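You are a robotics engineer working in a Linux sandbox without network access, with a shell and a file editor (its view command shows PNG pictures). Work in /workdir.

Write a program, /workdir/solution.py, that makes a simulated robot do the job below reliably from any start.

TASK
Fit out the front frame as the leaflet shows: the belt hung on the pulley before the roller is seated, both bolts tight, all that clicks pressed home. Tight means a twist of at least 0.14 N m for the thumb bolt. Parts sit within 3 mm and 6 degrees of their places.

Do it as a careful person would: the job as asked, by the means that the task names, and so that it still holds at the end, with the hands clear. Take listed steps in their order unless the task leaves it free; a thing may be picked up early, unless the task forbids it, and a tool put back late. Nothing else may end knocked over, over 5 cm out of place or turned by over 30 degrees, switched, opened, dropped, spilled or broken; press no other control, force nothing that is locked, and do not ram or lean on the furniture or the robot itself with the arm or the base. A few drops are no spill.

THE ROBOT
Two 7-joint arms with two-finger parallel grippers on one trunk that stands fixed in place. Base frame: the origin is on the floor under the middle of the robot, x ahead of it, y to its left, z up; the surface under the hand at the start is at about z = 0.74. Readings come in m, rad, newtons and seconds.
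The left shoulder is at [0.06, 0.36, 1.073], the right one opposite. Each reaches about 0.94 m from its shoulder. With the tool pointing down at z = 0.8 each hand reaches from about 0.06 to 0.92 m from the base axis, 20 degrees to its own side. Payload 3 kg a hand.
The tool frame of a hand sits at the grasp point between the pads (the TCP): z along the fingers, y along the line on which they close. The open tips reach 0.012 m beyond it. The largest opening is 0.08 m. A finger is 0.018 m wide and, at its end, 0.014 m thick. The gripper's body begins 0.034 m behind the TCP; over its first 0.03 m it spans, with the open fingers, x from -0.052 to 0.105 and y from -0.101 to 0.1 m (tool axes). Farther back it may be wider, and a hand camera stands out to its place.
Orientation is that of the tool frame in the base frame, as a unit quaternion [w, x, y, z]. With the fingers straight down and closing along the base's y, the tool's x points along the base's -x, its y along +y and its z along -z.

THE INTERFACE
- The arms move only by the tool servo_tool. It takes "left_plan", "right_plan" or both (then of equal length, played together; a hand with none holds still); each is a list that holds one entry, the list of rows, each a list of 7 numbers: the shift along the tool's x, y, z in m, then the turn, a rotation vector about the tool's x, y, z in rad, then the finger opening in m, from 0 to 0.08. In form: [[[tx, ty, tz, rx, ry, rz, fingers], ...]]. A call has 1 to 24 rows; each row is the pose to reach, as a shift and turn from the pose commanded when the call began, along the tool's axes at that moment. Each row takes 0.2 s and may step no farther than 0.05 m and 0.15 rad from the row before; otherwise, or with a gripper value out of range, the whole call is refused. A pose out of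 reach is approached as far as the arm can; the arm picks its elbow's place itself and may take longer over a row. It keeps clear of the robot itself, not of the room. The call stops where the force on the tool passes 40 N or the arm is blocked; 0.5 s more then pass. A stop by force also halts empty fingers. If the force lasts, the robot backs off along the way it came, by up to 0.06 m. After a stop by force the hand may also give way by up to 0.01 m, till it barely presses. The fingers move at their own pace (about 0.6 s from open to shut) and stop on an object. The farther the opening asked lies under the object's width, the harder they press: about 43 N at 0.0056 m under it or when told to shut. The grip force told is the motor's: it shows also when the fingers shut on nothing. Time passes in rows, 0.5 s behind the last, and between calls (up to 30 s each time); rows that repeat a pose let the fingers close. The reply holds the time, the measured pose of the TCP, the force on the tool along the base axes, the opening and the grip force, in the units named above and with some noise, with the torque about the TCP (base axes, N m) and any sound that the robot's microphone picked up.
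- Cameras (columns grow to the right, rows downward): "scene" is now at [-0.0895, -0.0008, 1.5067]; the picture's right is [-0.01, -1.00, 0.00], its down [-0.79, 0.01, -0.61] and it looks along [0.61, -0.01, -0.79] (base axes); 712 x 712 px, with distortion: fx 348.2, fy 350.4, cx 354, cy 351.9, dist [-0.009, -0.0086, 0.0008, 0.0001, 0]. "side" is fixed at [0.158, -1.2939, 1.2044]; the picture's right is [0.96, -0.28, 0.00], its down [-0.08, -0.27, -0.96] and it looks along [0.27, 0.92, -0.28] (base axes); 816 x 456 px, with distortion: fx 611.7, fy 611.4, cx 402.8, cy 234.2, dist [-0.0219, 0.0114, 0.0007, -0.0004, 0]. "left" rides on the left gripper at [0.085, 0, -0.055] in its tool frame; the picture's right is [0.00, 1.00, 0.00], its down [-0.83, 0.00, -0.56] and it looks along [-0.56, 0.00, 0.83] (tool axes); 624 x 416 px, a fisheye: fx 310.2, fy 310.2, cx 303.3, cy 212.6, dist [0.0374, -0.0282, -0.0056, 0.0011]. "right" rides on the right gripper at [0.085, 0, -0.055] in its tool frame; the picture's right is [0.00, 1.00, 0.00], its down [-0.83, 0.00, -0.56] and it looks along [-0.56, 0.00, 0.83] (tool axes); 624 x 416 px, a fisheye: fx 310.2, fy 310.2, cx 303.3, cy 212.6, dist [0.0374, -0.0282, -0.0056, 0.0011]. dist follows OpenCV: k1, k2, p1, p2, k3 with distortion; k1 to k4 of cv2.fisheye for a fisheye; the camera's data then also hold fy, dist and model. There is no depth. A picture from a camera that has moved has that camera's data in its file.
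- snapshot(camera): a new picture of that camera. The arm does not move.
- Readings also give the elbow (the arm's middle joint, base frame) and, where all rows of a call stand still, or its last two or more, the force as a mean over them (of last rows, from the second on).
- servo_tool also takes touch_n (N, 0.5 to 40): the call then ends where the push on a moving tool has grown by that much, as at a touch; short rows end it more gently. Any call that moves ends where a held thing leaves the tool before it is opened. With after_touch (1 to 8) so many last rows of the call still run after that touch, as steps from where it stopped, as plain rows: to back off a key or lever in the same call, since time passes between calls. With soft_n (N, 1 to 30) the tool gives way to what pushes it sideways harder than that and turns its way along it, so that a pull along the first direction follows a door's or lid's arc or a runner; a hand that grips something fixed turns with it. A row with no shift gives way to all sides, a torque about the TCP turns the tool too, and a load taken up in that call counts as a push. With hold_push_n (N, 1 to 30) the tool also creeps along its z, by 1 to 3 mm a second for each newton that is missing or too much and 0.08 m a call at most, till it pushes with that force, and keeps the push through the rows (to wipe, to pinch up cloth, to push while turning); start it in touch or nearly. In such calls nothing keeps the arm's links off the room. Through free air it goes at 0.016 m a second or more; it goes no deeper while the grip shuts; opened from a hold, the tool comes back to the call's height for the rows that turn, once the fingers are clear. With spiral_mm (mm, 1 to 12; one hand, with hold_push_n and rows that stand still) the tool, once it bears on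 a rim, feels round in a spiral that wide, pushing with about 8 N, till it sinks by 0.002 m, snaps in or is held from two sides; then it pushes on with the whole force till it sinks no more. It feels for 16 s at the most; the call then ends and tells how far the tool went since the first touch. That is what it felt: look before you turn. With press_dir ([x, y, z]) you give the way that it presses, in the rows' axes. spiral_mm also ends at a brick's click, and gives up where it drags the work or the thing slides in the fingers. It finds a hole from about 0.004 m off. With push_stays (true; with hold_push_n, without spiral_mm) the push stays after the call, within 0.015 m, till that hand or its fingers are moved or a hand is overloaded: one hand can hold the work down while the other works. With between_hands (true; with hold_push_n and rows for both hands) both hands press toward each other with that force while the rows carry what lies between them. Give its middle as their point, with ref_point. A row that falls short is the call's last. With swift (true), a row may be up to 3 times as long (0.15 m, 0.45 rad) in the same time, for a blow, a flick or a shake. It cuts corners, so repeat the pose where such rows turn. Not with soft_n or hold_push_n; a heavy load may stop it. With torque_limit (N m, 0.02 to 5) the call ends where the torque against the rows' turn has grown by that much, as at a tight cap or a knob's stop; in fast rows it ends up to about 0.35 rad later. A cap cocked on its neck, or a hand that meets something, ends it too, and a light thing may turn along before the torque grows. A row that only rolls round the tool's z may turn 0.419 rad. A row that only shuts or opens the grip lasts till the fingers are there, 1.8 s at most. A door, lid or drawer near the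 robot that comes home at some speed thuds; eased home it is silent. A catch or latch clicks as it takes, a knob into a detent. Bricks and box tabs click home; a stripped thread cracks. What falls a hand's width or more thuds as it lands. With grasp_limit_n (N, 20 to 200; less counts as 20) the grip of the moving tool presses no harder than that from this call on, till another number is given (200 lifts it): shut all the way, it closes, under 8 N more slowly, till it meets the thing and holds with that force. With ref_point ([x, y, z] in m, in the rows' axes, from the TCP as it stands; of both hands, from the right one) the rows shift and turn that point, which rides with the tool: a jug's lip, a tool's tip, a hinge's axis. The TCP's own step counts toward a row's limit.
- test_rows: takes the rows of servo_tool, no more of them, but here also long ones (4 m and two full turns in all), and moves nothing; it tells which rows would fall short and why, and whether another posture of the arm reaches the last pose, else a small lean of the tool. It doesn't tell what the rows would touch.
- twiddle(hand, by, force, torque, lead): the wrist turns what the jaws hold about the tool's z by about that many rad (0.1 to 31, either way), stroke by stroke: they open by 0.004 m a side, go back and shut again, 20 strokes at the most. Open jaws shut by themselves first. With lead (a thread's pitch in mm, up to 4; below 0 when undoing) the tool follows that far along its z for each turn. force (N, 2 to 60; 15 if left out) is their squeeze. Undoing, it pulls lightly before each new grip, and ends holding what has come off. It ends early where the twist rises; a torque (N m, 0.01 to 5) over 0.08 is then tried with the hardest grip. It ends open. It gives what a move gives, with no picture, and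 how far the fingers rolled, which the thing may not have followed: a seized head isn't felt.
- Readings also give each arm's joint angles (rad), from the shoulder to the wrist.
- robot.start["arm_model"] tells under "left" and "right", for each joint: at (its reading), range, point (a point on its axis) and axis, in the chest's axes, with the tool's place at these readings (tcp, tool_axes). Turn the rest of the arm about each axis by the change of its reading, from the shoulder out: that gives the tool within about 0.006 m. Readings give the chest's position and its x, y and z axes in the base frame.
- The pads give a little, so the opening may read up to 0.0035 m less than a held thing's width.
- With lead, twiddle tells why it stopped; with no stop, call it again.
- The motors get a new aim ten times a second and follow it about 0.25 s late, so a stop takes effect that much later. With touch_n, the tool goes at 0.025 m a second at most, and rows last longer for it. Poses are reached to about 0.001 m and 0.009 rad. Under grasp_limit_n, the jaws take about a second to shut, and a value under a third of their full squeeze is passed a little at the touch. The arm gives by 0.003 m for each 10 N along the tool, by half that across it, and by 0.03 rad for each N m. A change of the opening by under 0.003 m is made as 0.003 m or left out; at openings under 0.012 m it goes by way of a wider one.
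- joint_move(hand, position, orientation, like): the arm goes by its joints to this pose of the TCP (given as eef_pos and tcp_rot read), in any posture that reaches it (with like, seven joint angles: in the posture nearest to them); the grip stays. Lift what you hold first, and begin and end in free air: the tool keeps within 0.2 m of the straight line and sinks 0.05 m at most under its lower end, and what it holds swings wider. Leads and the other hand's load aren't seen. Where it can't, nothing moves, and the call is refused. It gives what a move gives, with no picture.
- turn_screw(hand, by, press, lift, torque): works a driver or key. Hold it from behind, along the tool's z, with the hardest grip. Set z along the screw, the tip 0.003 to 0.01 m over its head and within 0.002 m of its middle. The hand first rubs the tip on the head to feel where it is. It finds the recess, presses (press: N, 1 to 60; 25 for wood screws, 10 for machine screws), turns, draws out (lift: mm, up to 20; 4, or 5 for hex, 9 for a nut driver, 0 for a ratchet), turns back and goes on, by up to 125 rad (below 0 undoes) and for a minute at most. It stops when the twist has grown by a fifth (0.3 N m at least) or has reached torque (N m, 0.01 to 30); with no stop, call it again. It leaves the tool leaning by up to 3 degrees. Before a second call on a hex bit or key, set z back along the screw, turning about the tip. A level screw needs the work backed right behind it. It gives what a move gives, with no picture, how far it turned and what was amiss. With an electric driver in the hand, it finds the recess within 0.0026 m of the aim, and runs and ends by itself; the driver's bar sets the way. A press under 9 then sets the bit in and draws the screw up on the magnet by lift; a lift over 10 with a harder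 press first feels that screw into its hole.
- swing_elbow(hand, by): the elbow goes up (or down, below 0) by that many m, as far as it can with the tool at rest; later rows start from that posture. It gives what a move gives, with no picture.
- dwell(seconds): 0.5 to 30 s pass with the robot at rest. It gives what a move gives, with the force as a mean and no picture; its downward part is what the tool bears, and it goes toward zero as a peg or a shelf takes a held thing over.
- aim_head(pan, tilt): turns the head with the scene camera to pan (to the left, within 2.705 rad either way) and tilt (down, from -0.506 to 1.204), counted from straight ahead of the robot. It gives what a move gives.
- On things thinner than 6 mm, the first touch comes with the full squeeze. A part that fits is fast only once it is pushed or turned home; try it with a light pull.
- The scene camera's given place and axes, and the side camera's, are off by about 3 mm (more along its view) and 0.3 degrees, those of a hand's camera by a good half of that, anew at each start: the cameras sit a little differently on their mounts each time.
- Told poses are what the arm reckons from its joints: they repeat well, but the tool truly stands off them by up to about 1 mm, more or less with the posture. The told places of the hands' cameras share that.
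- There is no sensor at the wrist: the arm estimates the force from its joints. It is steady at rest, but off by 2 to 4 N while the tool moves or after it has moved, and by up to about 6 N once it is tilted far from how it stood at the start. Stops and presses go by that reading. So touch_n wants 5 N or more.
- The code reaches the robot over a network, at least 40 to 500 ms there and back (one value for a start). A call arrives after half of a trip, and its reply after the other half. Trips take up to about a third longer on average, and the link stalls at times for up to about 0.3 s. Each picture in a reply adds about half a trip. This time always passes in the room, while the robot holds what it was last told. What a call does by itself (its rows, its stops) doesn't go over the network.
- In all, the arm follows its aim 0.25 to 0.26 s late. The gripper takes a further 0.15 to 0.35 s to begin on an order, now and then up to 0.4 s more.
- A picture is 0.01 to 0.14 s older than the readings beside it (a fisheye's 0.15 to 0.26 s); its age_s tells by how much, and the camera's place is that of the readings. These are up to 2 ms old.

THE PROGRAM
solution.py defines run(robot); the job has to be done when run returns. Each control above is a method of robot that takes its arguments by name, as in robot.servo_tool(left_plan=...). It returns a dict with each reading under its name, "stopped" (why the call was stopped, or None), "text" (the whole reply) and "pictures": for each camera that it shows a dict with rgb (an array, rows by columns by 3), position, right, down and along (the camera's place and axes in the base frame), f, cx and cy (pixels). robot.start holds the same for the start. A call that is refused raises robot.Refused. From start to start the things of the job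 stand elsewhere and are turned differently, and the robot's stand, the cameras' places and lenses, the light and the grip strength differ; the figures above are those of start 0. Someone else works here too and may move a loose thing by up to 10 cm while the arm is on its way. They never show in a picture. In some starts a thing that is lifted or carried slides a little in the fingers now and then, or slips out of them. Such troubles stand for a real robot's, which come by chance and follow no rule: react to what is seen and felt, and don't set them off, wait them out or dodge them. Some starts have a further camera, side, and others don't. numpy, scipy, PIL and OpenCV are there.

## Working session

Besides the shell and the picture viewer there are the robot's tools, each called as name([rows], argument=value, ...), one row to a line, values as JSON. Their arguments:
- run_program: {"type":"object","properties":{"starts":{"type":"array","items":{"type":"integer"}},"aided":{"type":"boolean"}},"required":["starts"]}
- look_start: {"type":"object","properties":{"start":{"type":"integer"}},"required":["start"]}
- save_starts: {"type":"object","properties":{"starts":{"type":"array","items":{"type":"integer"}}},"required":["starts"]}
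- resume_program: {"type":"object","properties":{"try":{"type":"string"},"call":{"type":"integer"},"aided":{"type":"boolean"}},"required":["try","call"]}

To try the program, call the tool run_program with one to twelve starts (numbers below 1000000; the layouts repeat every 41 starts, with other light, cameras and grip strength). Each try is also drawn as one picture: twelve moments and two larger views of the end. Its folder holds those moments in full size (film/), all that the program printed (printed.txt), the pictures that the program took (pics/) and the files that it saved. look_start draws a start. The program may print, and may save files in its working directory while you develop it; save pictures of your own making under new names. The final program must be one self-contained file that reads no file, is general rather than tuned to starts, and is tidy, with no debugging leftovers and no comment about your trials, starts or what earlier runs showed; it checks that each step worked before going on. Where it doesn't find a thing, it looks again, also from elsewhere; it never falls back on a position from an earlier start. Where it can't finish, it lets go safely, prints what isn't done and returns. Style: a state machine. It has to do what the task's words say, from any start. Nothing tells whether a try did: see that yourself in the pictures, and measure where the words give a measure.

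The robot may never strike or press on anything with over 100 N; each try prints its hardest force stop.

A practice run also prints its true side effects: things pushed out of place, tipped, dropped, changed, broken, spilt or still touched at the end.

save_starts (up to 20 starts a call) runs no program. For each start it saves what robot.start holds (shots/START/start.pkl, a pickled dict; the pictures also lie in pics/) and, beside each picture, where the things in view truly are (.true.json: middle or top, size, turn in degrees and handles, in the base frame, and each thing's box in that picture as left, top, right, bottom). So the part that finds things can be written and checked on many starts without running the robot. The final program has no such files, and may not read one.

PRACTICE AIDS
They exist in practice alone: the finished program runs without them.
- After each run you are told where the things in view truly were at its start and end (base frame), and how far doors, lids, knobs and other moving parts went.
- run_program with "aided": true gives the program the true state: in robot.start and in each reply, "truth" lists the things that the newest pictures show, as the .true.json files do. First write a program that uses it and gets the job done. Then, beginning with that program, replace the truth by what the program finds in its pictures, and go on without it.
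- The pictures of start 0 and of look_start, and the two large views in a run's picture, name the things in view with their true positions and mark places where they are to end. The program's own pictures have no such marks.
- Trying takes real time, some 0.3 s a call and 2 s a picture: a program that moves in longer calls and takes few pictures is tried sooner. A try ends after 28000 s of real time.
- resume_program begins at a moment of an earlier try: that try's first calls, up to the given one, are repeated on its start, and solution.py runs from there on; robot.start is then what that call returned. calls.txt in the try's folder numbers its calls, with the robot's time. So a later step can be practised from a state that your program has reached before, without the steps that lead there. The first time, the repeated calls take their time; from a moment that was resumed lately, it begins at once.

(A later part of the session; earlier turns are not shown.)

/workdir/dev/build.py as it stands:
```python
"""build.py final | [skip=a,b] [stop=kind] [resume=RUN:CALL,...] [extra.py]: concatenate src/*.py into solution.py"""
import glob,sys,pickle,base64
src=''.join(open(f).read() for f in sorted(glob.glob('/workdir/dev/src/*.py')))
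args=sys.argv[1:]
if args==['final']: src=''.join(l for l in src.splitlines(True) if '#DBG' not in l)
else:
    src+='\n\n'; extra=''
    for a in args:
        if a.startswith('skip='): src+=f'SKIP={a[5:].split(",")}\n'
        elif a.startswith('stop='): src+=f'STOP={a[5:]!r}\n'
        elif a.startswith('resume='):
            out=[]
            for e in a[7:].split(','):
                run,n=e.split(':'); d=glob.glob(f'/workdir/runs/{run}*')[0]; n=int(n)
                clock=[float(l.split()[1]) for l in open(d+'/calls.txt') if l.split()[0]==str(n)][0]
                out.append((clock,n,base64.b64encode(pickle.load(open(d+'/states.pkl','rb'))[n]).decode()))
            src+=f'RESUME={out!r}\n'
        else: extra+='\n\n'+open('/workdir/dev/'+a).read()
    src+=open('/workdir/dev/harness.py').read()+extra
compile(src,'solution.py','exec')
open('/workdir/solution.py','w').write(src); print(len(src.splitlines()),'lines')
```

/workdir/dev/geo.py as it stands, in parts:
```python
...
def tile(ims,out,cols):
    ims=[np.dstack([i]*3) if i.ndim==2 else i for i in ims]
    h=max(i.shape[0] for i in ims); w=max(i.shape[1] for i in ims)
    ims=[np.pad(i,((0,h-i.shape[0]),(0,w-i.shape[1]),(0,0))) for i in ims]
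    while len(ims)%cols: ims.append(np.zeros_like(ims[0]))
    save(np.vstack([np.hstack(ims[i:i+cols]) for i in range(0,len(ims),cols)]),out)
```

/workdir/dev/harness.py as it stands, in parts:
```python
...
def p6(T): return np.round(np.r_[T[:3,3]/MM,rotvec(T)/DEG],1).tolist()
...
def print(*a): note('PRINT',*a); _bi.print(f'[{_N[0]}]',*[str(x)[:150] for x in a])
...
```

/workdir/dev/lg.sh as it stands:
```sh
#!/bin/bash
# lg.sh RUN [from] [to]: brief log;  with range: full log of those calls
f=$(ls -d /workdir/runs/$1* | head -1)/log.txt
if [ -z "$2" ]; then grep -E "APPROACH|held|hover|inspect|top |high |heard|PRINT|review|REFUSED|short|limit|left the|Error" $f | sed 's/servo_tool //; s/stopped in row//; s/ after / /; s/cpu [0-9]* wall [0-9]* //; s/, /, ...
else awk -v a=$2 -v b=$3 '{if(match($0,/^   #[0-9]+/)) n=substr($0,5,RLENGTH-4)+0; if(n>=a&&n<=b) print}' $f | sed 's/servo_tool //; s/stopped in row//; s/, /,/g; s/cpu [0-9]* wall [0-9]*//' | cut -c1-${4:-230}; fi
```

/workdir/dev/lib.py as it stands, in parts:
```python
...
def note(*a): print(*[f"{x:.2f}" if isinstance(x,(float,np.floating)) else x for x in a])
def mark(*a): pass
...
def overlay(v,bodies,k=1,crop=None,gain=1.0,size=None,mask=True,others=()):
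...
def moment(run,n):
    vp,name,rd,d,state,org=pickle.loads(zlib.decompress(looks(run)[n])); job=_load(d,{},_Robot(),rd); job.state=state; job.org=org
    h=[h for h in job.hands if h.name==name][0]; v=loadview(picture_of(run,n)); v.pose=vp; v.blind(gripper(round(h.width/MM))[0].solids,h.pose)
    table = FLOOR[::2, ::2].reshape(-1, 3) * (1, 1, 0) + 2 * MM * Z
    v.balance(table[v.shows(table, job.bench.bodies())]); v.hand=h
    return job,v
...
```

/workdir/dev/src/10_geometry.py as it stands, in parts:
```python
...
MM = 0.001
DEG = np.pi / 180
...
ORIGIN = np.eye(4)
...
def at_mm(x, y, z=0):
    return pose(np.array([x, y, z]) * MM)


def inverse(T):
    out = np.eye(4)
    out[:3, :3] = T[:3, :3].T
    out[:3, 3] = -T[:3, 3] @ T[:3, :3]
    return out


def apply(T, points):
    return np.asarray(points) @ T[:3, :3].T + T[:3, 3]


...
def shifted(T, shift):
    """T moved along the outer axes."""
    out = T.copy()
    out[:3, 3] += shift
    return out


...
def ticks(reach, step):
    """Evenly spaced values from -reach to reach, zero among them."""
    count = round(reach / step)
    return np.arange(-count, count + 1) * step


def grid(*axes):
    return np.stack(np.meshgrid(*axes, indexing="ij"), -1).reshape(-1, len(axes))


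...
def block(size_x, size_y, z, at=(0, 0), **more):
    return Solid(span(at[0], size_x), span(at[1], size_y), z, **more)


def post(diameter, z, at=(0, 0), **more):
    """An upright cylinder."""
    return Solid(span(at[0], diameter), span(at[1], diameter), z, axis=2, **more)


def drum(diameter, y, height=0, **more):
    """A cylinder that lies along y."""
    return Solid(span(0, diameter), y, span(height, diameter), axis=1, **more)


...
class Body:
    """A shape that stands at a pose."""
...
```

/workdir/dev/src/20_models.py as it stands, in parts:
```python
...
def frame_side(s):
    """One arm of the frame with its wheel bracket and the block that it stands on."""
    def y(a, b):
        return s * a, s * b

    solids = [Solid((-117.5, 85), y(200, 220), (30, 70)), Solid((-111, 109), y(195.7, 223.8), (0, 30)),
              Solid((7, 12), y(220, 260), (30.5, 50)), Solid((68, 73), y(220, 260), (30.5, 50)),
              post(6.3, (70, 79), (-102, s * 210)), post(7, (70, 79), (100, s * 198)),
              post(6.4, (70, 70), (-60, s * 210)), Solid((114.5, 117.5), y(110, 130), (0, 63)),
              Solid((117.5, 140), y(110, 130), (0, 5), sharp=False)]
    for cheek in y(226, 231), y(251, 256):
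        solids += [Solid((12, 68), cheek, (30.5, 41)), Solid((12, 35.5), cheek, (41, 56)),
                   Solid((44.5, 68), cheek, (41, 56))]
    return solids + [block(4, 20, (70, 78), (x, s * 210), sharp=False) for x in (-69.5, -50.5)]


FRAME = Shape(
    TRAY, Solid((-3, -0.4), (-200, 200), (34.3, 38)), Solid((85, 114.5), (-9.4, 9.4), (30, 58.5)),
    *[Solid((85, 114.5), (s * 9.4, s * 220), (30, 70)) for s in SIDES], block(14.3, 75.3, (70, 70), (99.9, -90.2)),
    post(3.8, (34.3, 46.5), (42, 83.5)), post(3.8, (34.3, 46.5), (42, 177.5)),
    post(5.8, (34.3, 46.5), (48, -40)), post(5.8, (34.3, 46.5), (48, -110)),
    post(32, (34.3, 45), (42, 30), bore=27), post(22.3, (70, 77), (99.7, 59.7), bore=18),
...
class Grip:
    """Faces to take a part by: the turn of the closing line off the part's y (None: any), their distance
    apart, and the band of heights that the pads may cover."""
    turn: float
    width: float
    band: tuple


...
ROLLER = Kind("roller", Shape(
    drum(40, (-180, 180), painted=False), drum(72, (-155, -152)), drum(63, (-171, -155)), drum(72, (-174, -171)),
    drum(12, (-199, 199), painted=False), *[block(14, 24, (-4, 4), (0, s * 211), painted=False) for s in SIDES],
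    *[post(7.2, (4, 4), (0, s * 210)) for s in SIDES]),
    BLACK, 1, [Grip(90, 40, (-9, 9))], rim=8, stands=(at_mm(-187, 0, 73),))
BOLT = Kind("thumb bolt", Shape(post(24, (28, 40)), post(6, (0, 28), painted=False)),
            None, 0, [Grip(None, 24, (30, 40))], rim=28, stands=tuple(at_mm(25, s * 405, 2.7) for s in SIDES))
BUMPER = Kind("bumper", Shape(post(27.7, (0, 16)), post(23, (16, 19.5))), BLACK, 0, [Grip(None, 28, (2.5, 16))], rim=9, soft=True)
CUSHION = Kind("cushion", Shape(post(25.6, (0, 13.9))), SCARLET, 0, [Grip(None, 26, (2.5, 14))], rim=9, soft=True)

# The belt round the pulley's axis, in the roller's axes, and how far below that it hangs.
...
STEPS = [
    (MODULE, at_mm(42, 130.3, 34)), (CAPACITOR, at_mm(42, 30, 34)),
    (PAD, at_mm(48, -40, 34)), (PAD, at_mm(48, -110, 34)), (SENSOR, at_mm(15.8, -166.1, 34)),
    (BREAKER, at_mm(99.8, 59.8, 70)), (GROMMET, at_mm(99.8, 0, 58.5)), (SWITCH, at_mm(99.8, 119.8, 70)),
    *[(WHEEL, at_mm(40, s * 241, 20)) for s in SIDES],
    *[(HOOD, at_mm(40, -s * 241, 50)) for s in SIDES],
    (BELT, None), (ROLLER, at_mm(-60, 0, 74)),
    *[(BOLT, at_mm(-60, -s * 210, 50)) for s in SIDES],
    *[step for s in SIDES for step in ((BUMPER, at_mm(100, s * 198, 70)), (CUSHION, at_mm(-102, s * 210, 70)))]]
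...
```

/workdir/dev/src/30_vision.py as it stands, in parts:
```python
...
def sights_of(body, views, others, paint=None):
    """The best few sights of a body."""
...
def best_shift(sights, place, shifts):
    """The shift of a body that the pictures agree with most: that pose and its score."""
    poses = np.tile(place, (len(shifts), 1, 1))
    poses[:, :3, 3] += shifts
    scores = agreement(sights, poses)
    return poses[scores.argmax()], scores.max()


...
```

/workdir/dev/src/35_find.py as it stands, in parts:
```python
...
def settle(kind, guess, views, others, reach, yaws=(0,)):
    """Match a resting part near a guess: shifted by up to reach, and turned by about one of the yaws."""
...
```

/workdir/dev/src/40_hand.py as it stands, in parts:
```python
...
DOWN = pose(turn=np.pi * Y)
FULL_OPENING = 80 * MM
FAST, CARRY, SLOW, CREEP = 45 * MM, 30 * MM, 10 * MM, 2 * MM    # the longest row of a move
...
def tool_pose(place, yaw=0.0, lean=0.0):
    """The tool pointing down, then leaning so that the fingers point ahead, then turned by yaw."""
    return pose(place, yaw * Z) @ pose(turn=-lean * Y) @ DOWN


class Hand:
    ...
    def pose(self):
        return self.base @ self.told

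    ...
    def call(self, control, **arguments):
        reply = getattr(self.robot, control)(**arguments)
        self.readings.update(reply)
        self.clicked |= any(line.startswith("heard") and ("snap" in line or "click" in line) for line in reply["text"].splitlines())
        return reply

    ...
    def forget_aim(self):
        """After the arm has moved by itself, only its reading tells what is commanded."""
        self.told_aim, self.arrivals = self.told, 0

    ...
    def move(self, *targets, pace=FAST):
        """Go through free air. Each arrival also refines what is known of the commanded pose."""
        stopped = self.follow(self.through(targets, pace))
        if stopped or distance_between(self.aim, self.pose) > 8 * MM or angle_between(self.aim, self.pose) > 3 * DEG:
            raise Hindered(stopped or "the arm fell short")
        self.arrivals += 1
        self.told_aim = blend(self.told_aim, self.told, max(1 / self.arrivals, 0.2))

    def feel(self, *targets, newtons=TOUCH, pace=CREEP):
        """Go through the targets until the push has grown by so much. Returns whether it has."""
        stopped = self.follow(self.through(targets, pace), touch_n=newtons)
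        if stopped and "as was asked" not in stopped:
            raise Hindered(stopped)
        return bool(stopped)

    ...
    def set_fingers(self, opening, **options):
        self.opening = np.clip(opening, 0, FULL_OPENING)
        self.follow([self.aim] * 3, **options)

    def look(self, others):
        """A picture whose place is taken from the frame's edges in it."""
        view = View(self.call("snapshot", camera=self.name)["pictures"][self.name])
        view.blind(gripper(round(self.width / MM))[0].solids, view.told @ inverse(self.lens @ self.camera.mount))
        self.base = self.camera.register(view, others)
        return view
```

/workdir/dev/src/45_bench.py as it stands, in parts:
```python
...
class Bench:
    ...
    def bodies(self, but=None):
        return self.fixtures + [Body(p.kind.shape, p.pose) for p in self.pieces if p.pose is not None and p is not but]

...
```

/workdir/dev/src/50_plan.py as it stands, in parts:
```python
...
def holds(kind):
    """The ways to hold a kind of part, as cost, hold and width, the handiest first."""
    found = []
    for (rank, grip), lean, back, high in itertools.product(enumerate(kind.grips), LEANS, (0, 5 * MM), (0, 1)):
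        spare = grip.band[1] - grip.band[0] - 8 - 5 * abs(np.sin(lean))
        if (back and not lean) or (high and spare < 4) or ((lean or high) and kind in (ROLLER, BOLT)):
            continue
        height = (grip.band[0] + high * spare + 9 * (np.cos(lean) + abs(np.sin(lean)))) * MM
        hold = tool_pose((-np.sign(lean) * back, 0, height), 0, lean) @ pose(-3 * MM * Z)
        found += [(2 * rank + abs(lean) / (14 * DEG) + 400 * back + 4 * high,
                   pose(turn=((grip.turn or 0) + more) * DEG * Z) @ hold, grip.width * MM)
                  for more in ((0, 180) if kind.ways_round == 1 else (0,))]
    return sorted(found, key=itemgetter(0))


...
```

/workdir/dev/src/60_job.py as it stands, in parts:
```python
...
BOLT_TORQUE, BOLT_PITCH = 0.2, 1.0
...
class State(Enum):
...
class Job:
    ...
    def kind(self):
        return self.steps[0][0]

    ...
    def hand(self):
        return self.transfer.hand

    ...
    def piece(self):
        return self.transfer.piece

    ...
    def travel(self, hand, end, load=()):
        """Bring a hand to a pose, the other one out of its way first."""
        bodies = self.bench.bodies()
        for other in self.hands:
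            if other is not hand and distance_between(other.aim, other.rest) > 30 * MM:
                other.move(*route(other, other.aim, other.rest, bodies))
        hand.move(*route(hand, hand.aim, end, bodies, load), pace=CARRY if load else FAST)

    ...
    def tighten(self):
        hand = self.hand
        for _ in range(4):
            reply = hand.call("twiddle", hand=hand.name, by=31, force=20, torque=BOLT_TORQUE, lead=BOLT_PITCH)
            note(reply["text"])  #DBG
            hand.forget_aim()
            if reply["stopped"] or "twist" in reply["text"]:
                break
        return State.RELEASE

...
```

View /tmp/o.png

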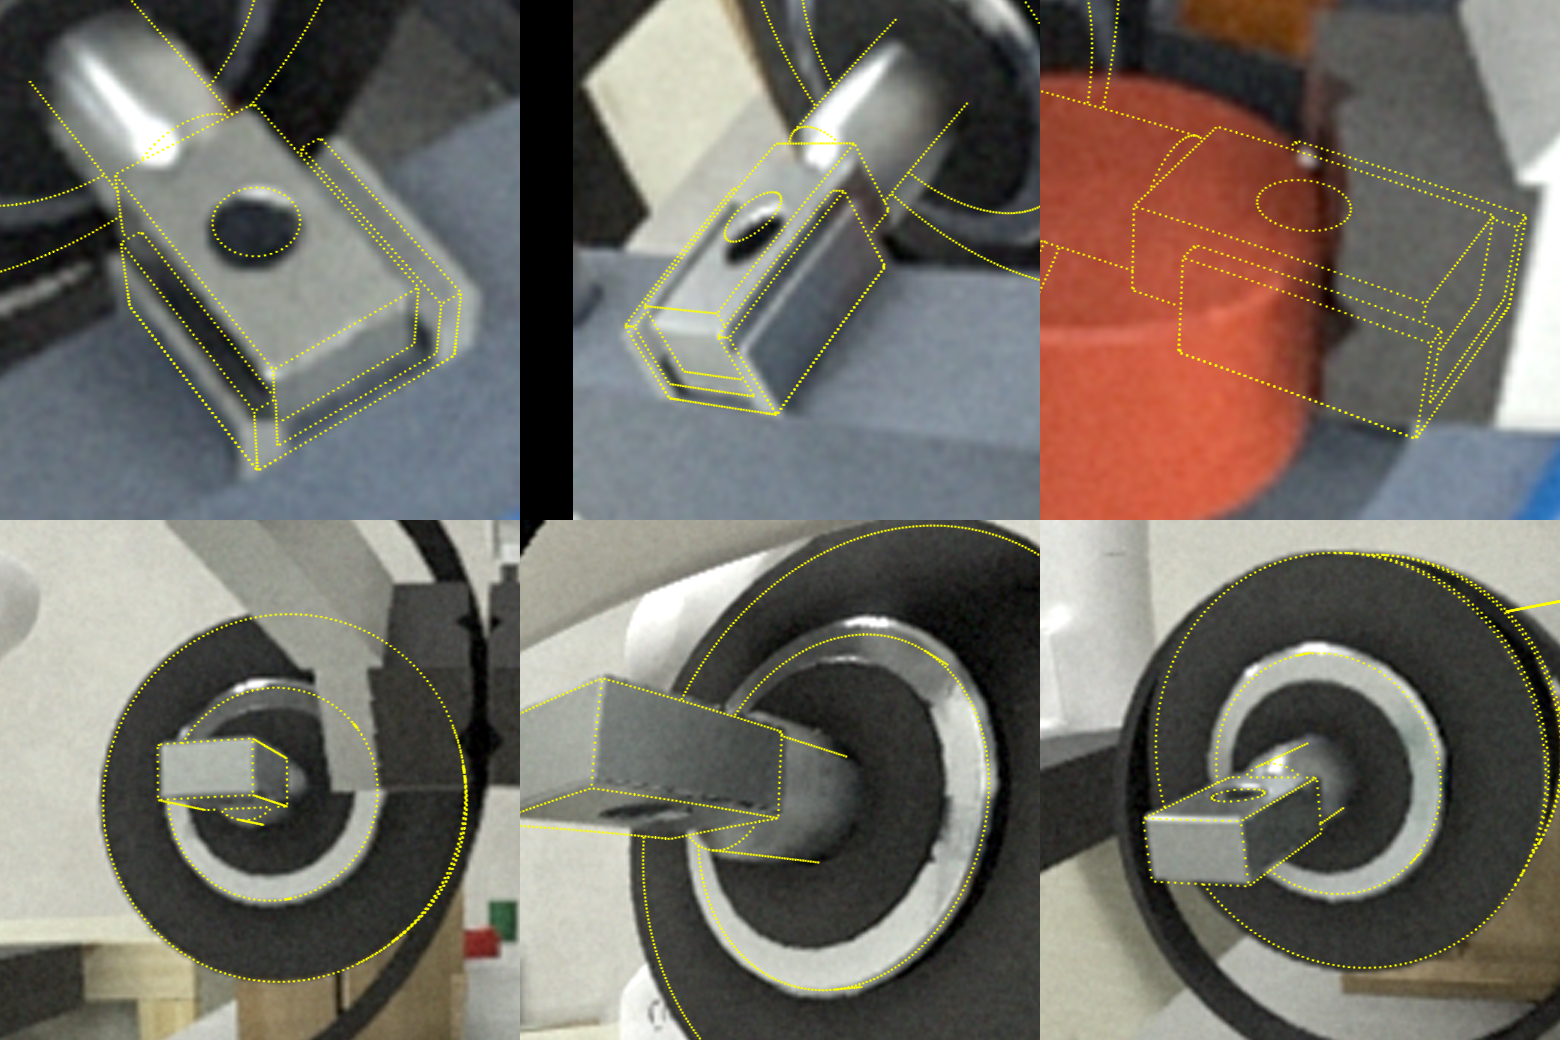

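```bash
cd /workdir/dev; python - <<'E'
def sub(p,*pairs):
    s=open(p).read()
    for a,b in pairs:
        assert s.count(a)==1,(p,a,s.count(a)); s=s.replace(a,b)
    open(p,'w').write(s)
open('sub.py','w').write('''def sub(p,*pairs):
    p='/workdir/dev/'+p; s=open(p).read()
    for a,b in pairs:
        assert s.count(a)==1,(p,a,s.count(a)); s=s.replace(a,b)
    open(p,'w').write(s)
''')
sub('src/20_models.py',
("[block(4, 20, (70, 78), (x, s * 210), sharp=False) for x in (-69.5, -50.5)]","[block(2.2, 20, (70, 78.5), (x, s * 210)) for x in (-69.1, -50.9)]"),
("drum(40, (-180, 180), painted=False), ","drum(42, (-180, 180), painted=False), drum(32, (-180, -180)),\n    "),
("Grip(90, 40, (-9, 9))","Grip(90, 42, (-9, 9), -20)"),
("(ROLLER, at_mm(-60, 0, 74))","(ROLLER, at_mm(-60, 0, 75.5))"),
("at_mm(-60, -s * 210, 50)","at_mm(-60, -s * 210, 51.5)"),
("""    apart, and the band of heights that the pads may cover.\"\"\"
    turn: float
    width: float
    band: tuple
""","""    apart, the band of heights that the pads may cover, and where along its y the part balances.\"\"\"
    turn: float
    width: float
    band: tuple
    balance: float = 0
"""),
("rim=9, soft=True)\nCUSHION","rim=9, soft=True, clicks=True)\nCUSHION"),("rim=9, soft=True)\n\n","rim=9, soft=True, clicks=True)\n\n"))
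sub('src/50_plan.py',("""        found += [(2 * rank + abs(lean) / (14 * DEG) + 400 * back + 4 * high,
                   pose(turn=((grip.turn or 0) + more) * DEG * Z) @ hold, grip.width * MM)
                  for more in ((0, 180) if kind.ways_round == 1 else (0,))]
""","""        found.append((2 * rank + abs(lean) / (14 * DEG) + 400 * back + 4 * high,
                      pose(grip.balance * MM * Y, (grip.turn or 0) * DEG * Z) @ hold, grip.width * MM))
"""))
sub('src/60_job.py',('''            note(reply["text"])  #DBG\n''',''))
E
cat > exp6.py <<'E'
def experiment(job,state):
    _CUR[0]='X'; hand=job.hands[1]; piece=job.roller
    job.steps=[s for s in STEPS if s[0] in (ROLLER,BOLT)]
    def measure():
        hand.opening=FULL_OPENING
        job.travel(hand,tool_pose(apply(piece.pose,np.array([0,-170,70])*MM),90*DEG))
        v=job.bench.look(hand); m=settle(ROLLER,piece.pose,[v],job.bench.bodies(piece),7*MM); note('roller',p6(m.pose),m.score,m.share); piece.pose=m.pose
    def take(y):
        hold=tool_pose((0,y*MM,3*MM),90*DEG); hand.opening=54*MM
        job.travel(hand,shifted(piece.pose@hold,40*MM*Z)); hand.move(piece.pose@hold,pace=SLOW); t0=np.array(job.readings['right_wrist_torque']); hand.set_fingers(0)
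        hand.move(shifted(hand.aim,35*MM*Z),pace=SLOW); hand.call('dwell',seconds=3); note('y',y,'torque',np.round(job.readings['right_wrist_torque']-t0,2)); hand.call('snapshot',camera='right')
        return hold
    measure()
    for y in (-32,-12):
        hold=take(y); hand.move(piece.pose@hold,pace=SLOW/2); hand.set_fingers(54*MM); measure()
    hold=take(-22); goal=job.steps[0][1]
    hand.move(shifted(goal@hold,30*MM*Z),shifted(goal@hold,12*MM*Z),pace=SLOW); hand.call('snapshot',camera='right')
    hand.feel(shifted(goal@hold,-4*MM*Z)); hand.set_fingers(54*MM); piece.pose=goal; measure()
    piece.fitted=True; job.steps=job.steps[1:]; job.attempts=0; state=State.CHOOSE
    while state is not State.TIGHTEN:
        mark(job,state); state=getattr(job,state.name.lower())()
    mark(job,state)
    for _ in range(2):
        hand.call("twiddle", hand=hand.name, by=31, force=20, torque=BOLT_TORQUE, lead=BOLT_PITCH); hand.forget_aim(); job.bench.look(hand)
E
python build.py resume=014_start18:100 exp6.py
```

```text
1798 lines
```

resume_program(try="014_start18", call=100, aided=true)

```text
start 18: the program ran to its end; ended at 492 s after 47 calls; force stops 0; side effects: ff roller is still touched; ff belt is still touched; picture: runs/015_start18/film.png
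truly, at the start (base frame, m): drive roller middle [0.513, -0.015, 0.813], turned -90.0 degrees; ribbed belt middle [0.532, -0.412, 0.744], turned -90.0 degrees; frame wheel middle [0.64, 0.39, 0.769], turned -90.0 degrees; motor pad middle [0.901, 0.394, 0.749], turned -86.0 degrees; frame wheel middle [0.64, -0.42, 0.769], turned -90.0 degrees; motor pad middle [0.856, -0.36, 0.749], turned -57.0 degrees; finned power module middle [0.506, 0.372, 0.755], turned -92.0 degrees; capacitor middle [0.57, 0.409, 0.758], turned -90.0 degrees; cord grommet middle [0.488, 0.185, 0.751], turned 23.0 degrees; wheel hood middle [0.662, 0.279, 0.754], turned -134.0 degrees; deck cushion middle [0.734, 0.292, 0.747], turned -90.0 degrees; corner bumper middle [0.914, 0.227, 0.75], turned -127.0 degrees; thumb bolt middle [0.725, 0.39, 0.763], turned -90.0 degrees; wheel hood middle [0.66, -0.31, 0.754], turned -80.0 degrees; deck cushion middle [0.67, -0.363, 0.747], turned -90.0 degrees; corner bumper middle [0.795, -0.292, 0.75], turned -83.0 degrees
truly, at the end (base frame, m): drive roller middle [0.64, -0.014, 0.814], turned -90.0 degrees; ribbed belt middle [0.639, -0.178, 0.8], turned 180.0 degrees; frame wheel middle [0.64, 0.39, 0.769], turned -90.0 degrees; motor pad middle [0.901, 0.394, 0.749], turned -86.0 degrees; frame wheel middle [0.64, -0.42, 0.769], turned -90.0 degrees; motor pad middle [0.856, -0.36, 0.749], turned -57.0 degrees; finned power module middle [0.506, 0.372, 0.755], turned -92.0 degrees; capacitor middle [0.57, 0.409, 0.758], turned -90.0 degrees; cord grommet middle [0.488, 0.185, 0.751], turned 23.0 degrees; wheel hood middle [0.74, 0.226, 0.804], turned -90.0 degrees; deck cushion middle [0.734, 0.292, 0.747], turned -90.0 degrees; corner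 bumper middle [0.914, 0.227, 0.75], turned -127.0 degrees; thumb bolt middle [0.725, 0.39, 0.763], turned -90.0 degrees; wheel hood middle [0.74, -0.256, 0.804], turned 90.0 degrees; deck cushion middle [0.67, -0.363, 0.747], turned -90.0 degrees; corner bumper middle [0.795, -0.292, 0.75], turned -83.0 degrees
calls 147 clock 492.1 wall 134 cpu 3
```

```bash
cd /workdir/dev; ./lg.sh 015 92 205 200 | grep -v "rows=[0-9]* t="
```

```text
   #102 snapshot right  
      TRUE drive roller [-187.0,0.0,73.0] yaw -90.00 tilt 0 [0.777,0.849]
      TRUE ribbed belt [-187.0,-164.0,59.0] yaw -180.00 tilt 90 [0.732,0.866]
roller [-186.4,-2.5,73.0,0.0,0.0,-0.1] 1.16 0.76
   #107 dwell None seconds=3 
y -32 torque [-0.19 -0.25  0.09]
   #108 snapshot right  
      TRUE drive roller [-188.0,1.0,108.0] yaw -90.00 tilt 0 [0.81,0.885]
      TRUE ribbed belt [-188.0,-164.0,95.0] yaw -179.00 tilt 90 [0.768,0.902]
   #112 snapshot right  
      TRUE drive roller [-187.0,0.0,73.0] yaw -90.00 tilt 0 [0.777,0.849]
      TRUE ribbed belt [-187.0,-165.0,59.0] yaw -180.00 tilt 90 [0.732,0.866]
roller [-186.4,-2.7,73.0,-0.0,0.0,-0.1] 1.31 0.75
   #117 dwell None seconds=3 
y -12 torque [-0.02 -0.12 -0.01]
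   #118 snapshot right  
      TRUE drive roller [-187.0,0.0,108.0] yaw -90.00 tilt 0 [0.811,0.886]
      TRUE ribbed belt [-187.0,-165.0,93.0] yaw 179.00 tilt 90 [0.766,0.9]
   #122 snapshot right  
      TRUE drive roller [-187.0,0.0,73.0] yaw -90.00 tilt 0 [0.777,0.849]
      TRUE ribbed belt [-187.0,-164.0,59.0] yaw -180.00 tilt 90 [0.732,0.866]
roller [-186.4,-2.3,72.9,-0.0,0.0,-0.1] 1.31 0.76
   #127 dwell None seconds=3 
y -22 torque [-0.13  0.11 -0.11]
   #128 snapshot right  
      TRUE drive roller [-187.0,1.0,108.0] yaw -90.00 tilt 0 [0.812,0.884]
      TRUE ribbed belt [-187.0,-164.0,94.0] yaw -180.00 tilt 90 [0.767,0.901]
   #130 snapshot right  
      TRUE drive roller [-59.0,3.0,88.0] yaw -90.00 tilt 0 [0.791,0.865]
      TRUE ribbed belt [-61.0,-162.0,74.0] yaw 180.00 tilt 90 [0.748,0.881]
   #131 right rows=12 touch_n=8 t=339 p=[-59.3,-22.6,77.5] F=[1,-1,-12] w=41.6 g=35  11 (right hand): TOUCH
   #134 snapshot right  
      TRUE drive roller [-59.0,0.0,74.0] yaw -90.00 tilt 0 [0.778,0.85]
      TRUE ribbed belt [-60.0,-164.0,60.0] yaw -180.00 tilt 90 [0.733,0.867]
roller [-59.8,-2.1,75.5,-0.0,-0.0,0.1] 1.11 0.90
== CHOOSE thumb bolt after #134 try 0 
== APPROACH thumb bolt after #134 try 1  | right cost 0.06 piece [25.0,-405.0,2.7,0.0,0.0,0.0] hold [-0.0,0.0,42.0,0.0,-0.0,0.0] open 36.00 way 2 
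   #136 snapshot right  
      TRUE thumb bolt [25.0,405.0,23.0] yaw -90.00 tilt 0 [0.743,0.783]
  hover [0.1,0.5,-0.0,-0.0,-0.0,-0.0] 1.73 0.86
== GRASP thumb bolt after #136 try 1 
   #137 right rows=20 touch_n=8 t=353 p=[25.1,-404.2,44.7] F=[0,0,1] w=36.3 g=0 
== CARRY thumb bolt after #139 try 1 
   #141 snapshot right  
      TRUE thumb bolt [25.0,405.0,23.0] yaw -90.00 tilt 0 [0.743,0.783]
held 1.76 0.62 [-0.3,-0.2,0.0,-0.1,0.2,0.0] 1.76 0.62 [-0.3,-0.2,0.0,-0.1,0.2,0.0]
== INSERT thumb bolt after #141 try 1 
   #143 right rows=23 touch_n=8 t=368 p=[-60.3,-209.9,104.5] F=[2,2,3] w=23.7 g=35  14 (right hand): TOUCH
  high 10.94
== TIGHTEN thumb bolt after #143 try 1 
   #144 twiddle right by=31 force=20 torque=0.2 lead=1.0 t=433 p=[-60.2,-211.0,105.3] F=[0,0,2] w=37.7 g=0 fingers rolled: 19.373 | strokes: 7
   #145 snapshot right  
      TRUE thumb bolt [25.0,405.0,23.0] yaw -90.00 tilt 0 [0.743,0.783]
   #146 twiddle right by=31 force=20 torque=0.2 lead=1.0 t=492 p=[-60.5,-210.5,121.0] F=[1,0,1] w=79.9 g=0 stopped: TOUCH; the commanded pose is now the measured one | fingers rolled: 7.156 | strokes:
   #147 snapshot right  
      TRUE thumb bolt [25.0,405.0,23.0] yaw -90.00 tilt 0 [0.743,0.783]
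```

```bash
cd /workdir/dev; grep "#14[46]" ../runs/015*/log.txt; tail -5 ../runs/015*/calls.txt; cat > a.py <<'E'
from lib import *
ims=[]
for n,c in ((141,(-.06,-.21,.085)),(145,(-.06,-.21,.085)),(147,(-.06,-.21,.085))):
    job,v=moment('015',n); print(p6(v.hand.pose@DOWN))
    ims.append(overlay(v,[Body(BOLT.shape,at_mm(-60,-210,62.4))] if n>141 else [],2.5,c,1.3,(520,520),mask=False))
for n,T in ((102,ROLLER.stands[0]),(134,at_mm(-60,0,74))):
    job,v=moment('015',n)
    ims.append(overlay(v,[Body(FRAME,ORIGIN),Body(ROLLER.shape,T)],3,apply(T,(0,-.185,0)),1.5,(520,520),mask=False))
ims.append(overlay(v,[],3,apply(T,(0,-.185,0)),2.5,(520,520),mask=False))
tile(ims,'/tmp/o.png',3)
E
OMP_NUM_THREADS=1 python a.py
```

```text
   #144 twiddle right by=31 force=20 torque=0.2 lead=1.0 t=433 p=[-60.2, -211.0, 105.3] F=[0, 0, 2] w=37.7 g=0 fingers rolled: 19.373 | strokes: 7
   #146 twiddle right by=31 force=20 torque=0.2 lead=1.0 t=492 p=[-60.5, -210.5, 121.0] F=[1, 0, 1] w=79.9 g=0 stopped: TOUCH; the commanded pose is now the measured one | fingers rolled: 7.156 | strokes: 4
143 367.5 s servo_tool
144 433.2 s twiddle
145 433.3 s snapshot
146 492.1 s twiddle
147 492.3 s snapshot
[ -60.09 -210.43  133.08   -0.02   -0.08   89.97]
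[ -60.13 -210.9   105.3     1.19   -0.27 -120.56]
[ -60.33 -210.3   121.18    0.66   -0.9   -10.46]
```

View /tmp/o.png

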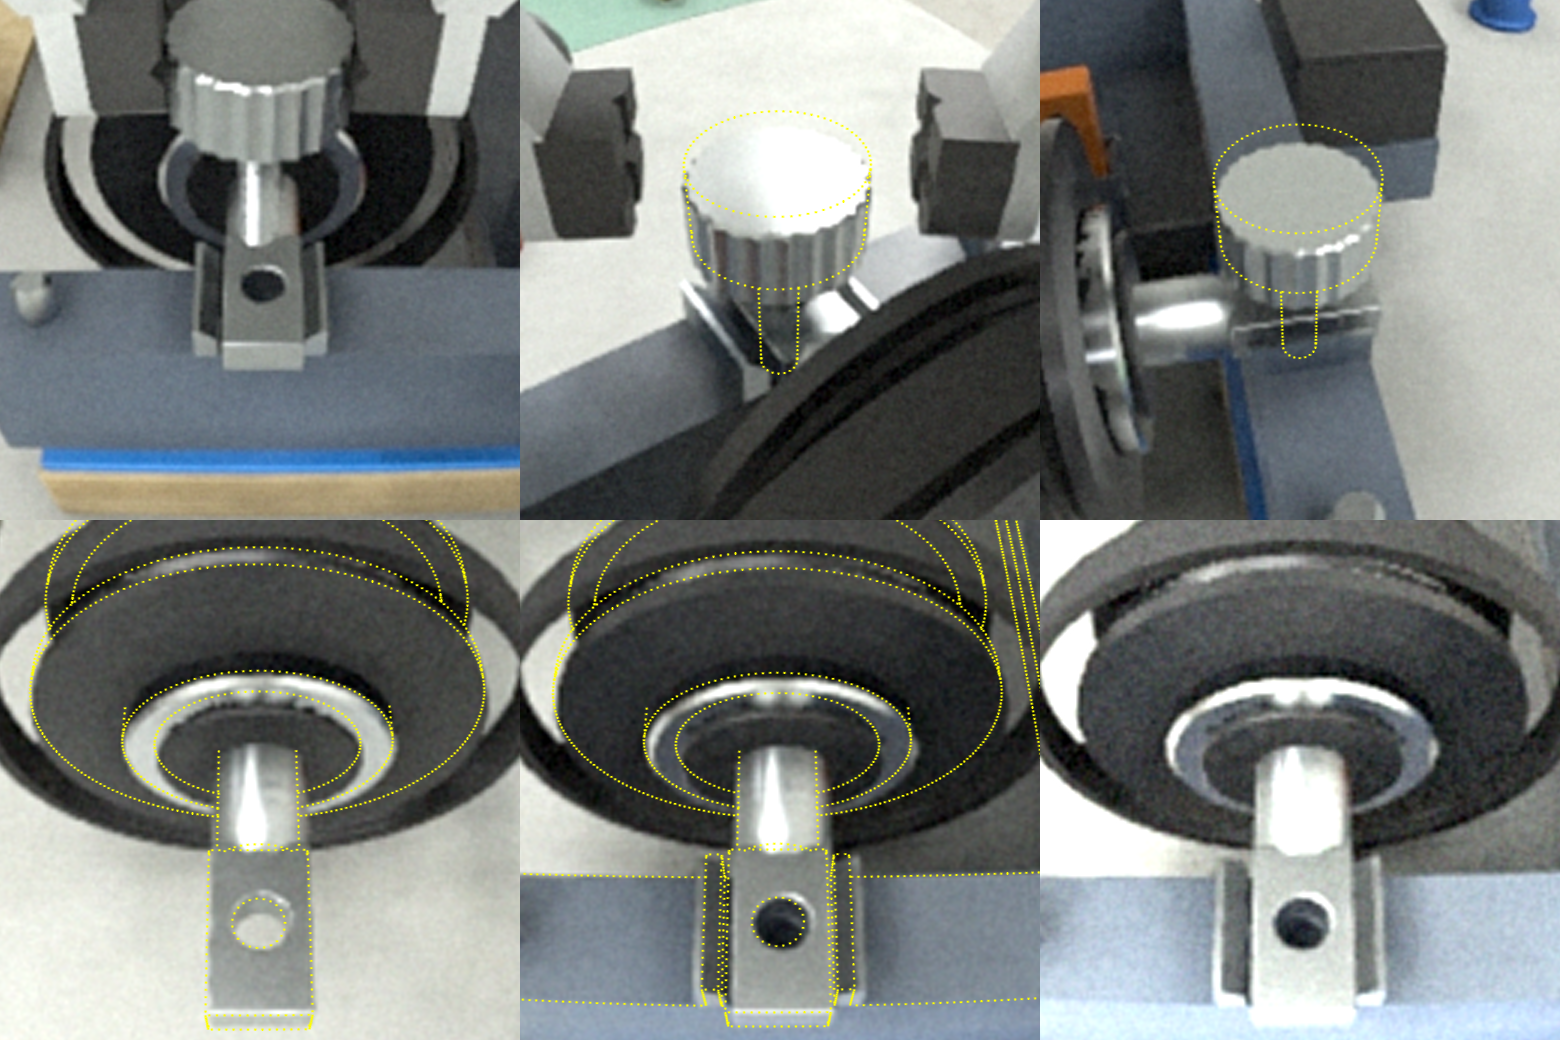

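```bash
cd /workdir/dev; python - <<'E'
from sub import sub
sub('src/20_models.py',
("[block(2.2, 20, (70, 78.5), (x, s * 210)) for x in (-69.1, -50.9)]","[block(4, 20, (70, 78), (x, s * 210), sharp=False) for x in (-69.5, -50.5)]"),
("drum(32, (-180, -180)),","drum(32, (-183, 183), painted=False),"),
("post(7.2, (4, 4)","post(8, (4, 4)"),
("(-9, 9), -20)","(-9, 9), -22)"),
("(ROLLER, at_mm(-60, 0, 75.5))","(ROLLER, at_mm(-60, 0, 74))"),
("at_mm(-60, -s * 210, 51.5)","at_mm(-60, -s * 210, 50)"))
E
cat > a.py <<'E'
from lib import *
for run,n,T in (('015',102,ROLLER.stands[0]),('015',112,ROLLER.stands[0]),('015',122,ROLLER.stands[0]),('015',134,at_mm(-60,0,74)),('014',100,ROLLER.stands[0]),('014',94,ROLLER.stands[0]),('015',147,at_mm(-60,0,74)),('014',127,at_mm(-60,0,74))):
    job,v=moment(run,n); m=settle(ROLLER,T,[v],job.bench.bodies(job.roller),7*MM); print(run,n,p6(m.pose),m.score,m.share)
E
OMP_NUM_THREADS=1 python a.py
cat > exp7.py <<'E'
def experiment(job,state):
    _CUR[0]='X'; hand=job.hands[1]
    p=hand.pose[:3,3]; a=42*DEG
    hand.move(tool_pose(p,90*DEG-a),pace=SLOW); hand.set_fingers(31*MM)
    mid=tool_pose((p[0],p[1],94*MM),90*DEG); hand.move(mid@pose(turn=a*Z),pace=SLOW); stops=0
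    for k in range(70):
        rolls=[mid@pose(turn=t*Z) for t in np.linspace(-a,a,5)]
        poses=[hand.aim]+rolls[3::-1]+rolls[:1]+rolls+rolls[-1:]
        plan=hand.plan(poses)
        for row,w in zip(plan['right_plan'][0],[31*MM]*6+[0]*6): row[6]=w
        r=hand.call('servo_tool',**plan,torque_limit=0.25); note('   torque',r['right_wrist_torque'],p6(inverse(mid)@hand.pose))
        hand.told_aim=inverse(hand.base)@poses[-1]
        if r['stopped']:
            stops+=1; hand.forget_aim(); hand.set_fingers(31*MM); hand.move(rolls[-1],pace=SLOW)
        else: stops=0
        if k%12==11 or stops==4:
            hand.set_fingers(31*MM); v=job.bench.look(hand); B=at_mm(-60,-210,55)
            s=sights_of(Body(BOLT.shape,B),[v],job.bench.bodies()); T,sc=best_shift(s,B,grid(0,0,ticks(9*MM,.25*MM))); note('  bolt',p6(T),sc)
        if stops==4: break
    hand.move(shifted(mid,50*MM*Z),pace=SLOW); job.bench.look(hand)
E
python build.py resume=015_start18:143 exp7.py
```

```text
015 102 [-186.38   -2.54   72.96    0.01    0.     -0.1 ] 1.1304254604051485 0.7624309392265194
015 112 [-186.4     0.19   72.99    0.      0.     -0.06] 1.2063596233221228 0.7591036414565826
015 122 [-186.38   -2.22   72.96    0.02    0.     -0.07] 1.2192948807708146 0.7624309392265194
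015 134 [-59.56  -0.04  73.98   0.01  -0.     0.08] 1.047438296253726 0.8977900552486188
014 100 [-190.78   -2.22   73.09   -0.1    -0.      1.38] 1.4103463663978295 0.9008620689655172
014 94 [-184.41   -7.4    73.      0.01    0.      0.13] 1.3427520669349697 0.69375
015 147 [-59.85  -2.31  73.95   0.01  -0.    -0.1 ] 1.142941125676912 0.6350974930362117
014 127 [-55.17   4.05  73.99   0.01  -0.    -1.53] 1.3816786673127976 0.3700564971751412
1794 lines
```

resume_program(try="015_start18", call=143, aided=true)

```text
start 18: the program ran to its end; ended at 750 s after 119 calls; force stops 2, the hardest at 40 N; side effects: none; picture: runs/016_start18/film.png
truly, at the start (base frame, m): drive roller middle [0.513, -0.015, 0.813], turned -90.0 degrees; ribbed belt middle [0.532, -0.412, 0.744], turned -90.0 degrees; frame wheel middle [0.64, 0.39, 0.769], turned -90.0 degrees; motor pad middle [0.901, 0.394, 0.749], turned -86.0 degrees; frame wheel middle [0.64, -0.42, 0.769], turned -90.0 degrees; motor pad middle [0.856, -0.36, 0.749], turned -57.0 degrees; finned power module middle [0.506, 0.372, 0.755], turned -92.0 degrees; capacitor middle [0.57, 0.409, 0.758], turned -90.0 degrees; cord grommet middle [0.488, 0.185, 0.751], turned 23.0 degrees; wheel hood middle [0.662, 0.279, 0.754], turned -134.0 degrees; deck cushion middle [0.734, 0.292, 0.747], turned -90.0 degrees; corner bumper middle [0.914, 0.227, 0.75], turned -127.0 degrees; thumb bolt middle [0.725, 0.39, 0.763], turned -90.0 degrees; wheel hood middle [0.66, -0.31, 0.754], turned -80.0 degrees; deck cushion middle [0.67, -0.363, 0.747], turned -90.0 degrees; corner bumper middle [0.795, -0.292, 0.75], turned -83.0 degrees
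truly, at the end (base frame, m): drive roller middle [0.64, -0.014, 0.814], turned -90.0 degrees; ribbed belt middle [0.64, -0.179, 0.8], turned 180.0 degrees; frame wheel middle [0.64, 0.39, 0.769], turned -90.0 degrees; motor pad middle [0.901, 0.394, 0.749], turned -86.0 degrees; frame wheel middle [0.64, -0.42, 0.769], turned -90.0 degrees; motor pad middle [0.856, -0.36, 0.749], turned -57.0 degrees; finned power module middle [0.506, 0.372, 0.755], turned -92.0 degrees; capacitor middle [0.57, 0.409, 0.758], turned -90.0 degrees; cord grommet middle [0.488, 0.185, 0.751], turned 23.0 degrees; wheel hood middle [0.74, 0.226, 0.804], turned -90.0 degrees; deck cushion middle [0.734, 0.292, 0.747], turned -90.0 degrees; corner bumper middle [0.914, 0.227, 0.75], turned -127.0 degrees; thumb bolt middle [0.725, 0.39, 0.763], turned -90.0 degrees; wheel hood middle [0.74, -0.256, 0.804], turned 90.0 degrees; deck cushion middle [0.67, -0.363, 0.747], turned -90.0 degrees; corner bumper middle [0.795, -0.292, 0.75], turned -83.0 degrees
calls 262 clock 749.7 wall 238 cpu 2
```

```bash
cd /workdir/dev; ./lg.sh 016 92 305 220 | grep -v "rows=[0-9]* t=\|TRUE\|snapshot" | sed 's/right rows=12 torque_limit=0.25//; s/p=\[[^]]*\]//' | awk '/^   torque/{printf "%s",$0;next}{printf "\n%s",$0}' | awk 'NR<8||NR%5==0||/bolt|heard|hand/'
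```

```text
   #147  t=377  F=[1,0,0] w=24.2 g=35    torque [-0.14,0.1,0.08] [0.3,-0.4,0.5,0.2,-0.2,42.0]
   #148  t=381  F=[1,1,2] w=24.1 g=35    torque [-0.16,0.03,-0.07] [0.4,-0.3,0.1,-0.1,-0.2,42.1]
   #149  t=385  F=[2,0,0] w=23.9 g=35    torque [-0.06,-0.01,-0.04] [0.5,-0.1,-0.1,-0.0,0.0,42.2]
   #150  t=390  F=[2,0,1] w=23.9 g=34    torque [-0.11,0.08,0.0] [0.4,-0.2,0.5,0.3,0.0,42.4]
   #151  t=394  F=[1,0,1] w=24.2 g=34    torque [-0.09,0.02,-0.04] [0.4,-0.2,0.4,0.0,-0.2,42.0]
   #152  t=398  F=[2,-1,1] w=23.9 g=35    torque [-0.25,0.1,0.02] [0.7,-0.0,0.7,0.1,-0.1,41.9]
   #155  t=410  F=[2,0,2] w=23.7 g=35    torque [-0.12,0.22,-0.01] [0.4,-0.1,0.3,0.1,-0.3,42.1]
   #157  t=415  F=[1,-1,0] w=30.8 g=0  1 (right hand): the force on the tool passed its limit at 40 N (the readings are from after the stop); the commanded pose is now    torque [0.03,0.0,-0.06] [0.3,-0.3,0.1,0.0,-0.1,42.1]
  bolt [-60.0,-210.0,60.0,0.0,0.0,0.0] 1.67
   #163  t=428  F=[2,0,1] w=23.8 g=35    torque [-0.14,0.07,-0.06] [0.2,-0.3,0.1,-0.1,-0.1,42.0]
   #168  t=449  F=[0,0,2] w=23.8 g=35  8 (right hand): the torque grew by the amount asked; the commanded pose is now the measured one   torque [-0.14,-0.03,0.07] [0.4,0.1,-1.4,-0.0,0.2,-42.3]
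   #175  t=479  F=[4,1,1] w=23.7 g=35    torque [-0.19,0.06,-0.07] [-0.1,-0.9,-1.4,0.0,0.3,42.7]
  bolt [-60.0,-210.0,57.5,0.0,0.0,0.0] 1.72
   #181  t=498  F=[4,0,-1] w=23.9 g=35    torque [-0.17,-0.11,0.08] [0.1,-0.5,0.1,0.1,0.0,42.2]
   #182  t=502  F=[0,2,0] w=23.9 g=35  10 (right hand): the torque grew by the amount asked; the commanded pose is now the measured one   torque [-0.16,-0.08,-0.12] [-0.1,-0.0,-0.1,0.1,-0.1,-17.4]
   #187  t=517  F=[1,2,0] w=23.9 g=35  10 (right hand): the torque grew by the amount asked; the commanded pose is now the measured one   torque [-0.01,-0.02,0.02] [0.1,-0.1,0.5,0.1,-0.2,-18.8]
   #190  t=526  F=[5,1,0] w=23.9 g=35    torque [-0.16,0.11,0.35] [0.1,-0.5,0.7,0.3,-0.1,41.9]
   #193  t=538  F=[0,1,0] w=23.9 g=35  9 (right hand): the torque grew by the amount asked; the commanded pose is now the measured one   torque [-0.23,0.06,-0.01] [-0.1,0.6,0.1,-0.0,0.0,-39.8]
  bolt [-60.0,-210.0,57.0,0.0,0.0,0.0] 1.63
   #200  t=557  F=[-1,-2,2] w=23.7 g=35  9 (right hand): the torque grew by the amount asked; the commanded pose is now the measured one   torque [0.0,0.0,0.08] [0.4,-0.0,-1.8,0.1,0.5,-36.8]
   #204  t=570  F=[2,2,0] w=23.9 g=35  9 (right hand): the torque grew by the amount asked; the commanded pose is now the measured one   torque [-0.23,0.26,0.1] [-0.2,0.5,0.3,0.1,0.1,-36.1]
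   #207  t=579  F=[1,0,0] w=23.9 g=35  12 (right hand): the force on the tool passed its limit at 40 N (the readings are from after the stop); the commanded pose is now   torque [-0.01,0.03,0.49] [-0.4,-0.6,0.0,0.1,0.2,22.9]
   #211  t=590  F=[0,0,0] w=23.9 g=35  10 (right hand): the torque grew by the amount asked; the commanded pose is now the measured one   torque [-0.04,0.08,-0.03] [0.1,-0.0,-0.1,-0.2,-0.1,-17.9]
   #216  t=607  F=[1,-2,0] w=23.9 g=35    torque [-0.1,-0.19,0.16] [1.0,0.1,0.5,-0.1,0.0,42.0]
   #218  t=616  F=[1,-1,-1] w=23.9 g=35  10 (right hand): the torque grew by the amount asked; the commanded pose is now the measured one   torque [-0.1,0.06,-0.04] [-0.3,-0.4,0.7,0.0,0.1,1.5]
  bolt [-60.0,-210.0,56.8,0.0,0.0,0.0] 1.74
   #224  t=631  F=[2,0,0] w=23.9 g=35  10 (right hand): the torque grew by the amount asked; the commanded pose is now the measured one   torque [-0.1,0.17,-0.15] [-0.0,0.0,-0.4,-0.0,0.2,1.7]
   #229  t=647  F=[1,0,-1] w=23.9 g=35  10 (right hand): the torque grew by the amount asked; the commanded pose is now the measured one   torque [-0.06,0.18,-0.06] [0.4,0.1,-0.2,-0.2,-0.1,-17.8]
   #233  t=660  F=[0,-1,1] w=23.7 g=35  10 (right hand): the torque grew by the amount asked; the commanded pose is now the measured one   torque [-0.18,0.06,0.11] [0.7,0.0,-1.5,-0.2,-0.1,-18.5]
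   #239  t=682  F=[1,-2,1] w=23.7 g=36  10 (right hand): the torque grew by the amount asked; the commanded pose is now the measured one   torque [-0.15,0.22,-0.07] [0.3,0.1,-1.3,-0.0,0.2,-17.6]
   #242  t=692  F=[2,0,0] w=23.9 g=35    torque [-0.15,-0.14,0.15] [0.3,-0.8,0.1,0.3,-0.3,41.9]
  bolt [-60.0,-210.0,56.8,0.0,0.0,0.0] 1.71
   #246  t=701  F=[1,0,1] w=23.8 g=35  11 (right hand): the torque grew by the amount asked; the commanded pose is now the measured one   torque [-0.06,-0.08,-0.17] [0.2,-0.3,0.2,0.1,-0.3,23.7]
   #250  t=713  F=[4,0,1] w=23.8 g=35    torque [-0.06,0.15,0.3] [0.3,-0.4,-0.0,0.1,0.2,41.9]
   #252  t=722  F=[3,2,-1] w=23.9 g=34  10 (right hand): the torque grew by the amount asked; the commanded pose is now the measured one   torque [-0.16,0.15,0.0] [-0.7,0.3,-0.5,-0.1,-0.1,-19.2]
   #257  t=739  F=[1,-2,-1] w=23.9 g=35  9 (right hand): the torque grew by the amount asked; the commanded pose is now the measured one   torque [-0.09,0.16,-0.02] [0.3,0.0,0.1,0.0,-0.1,-20.7]
```

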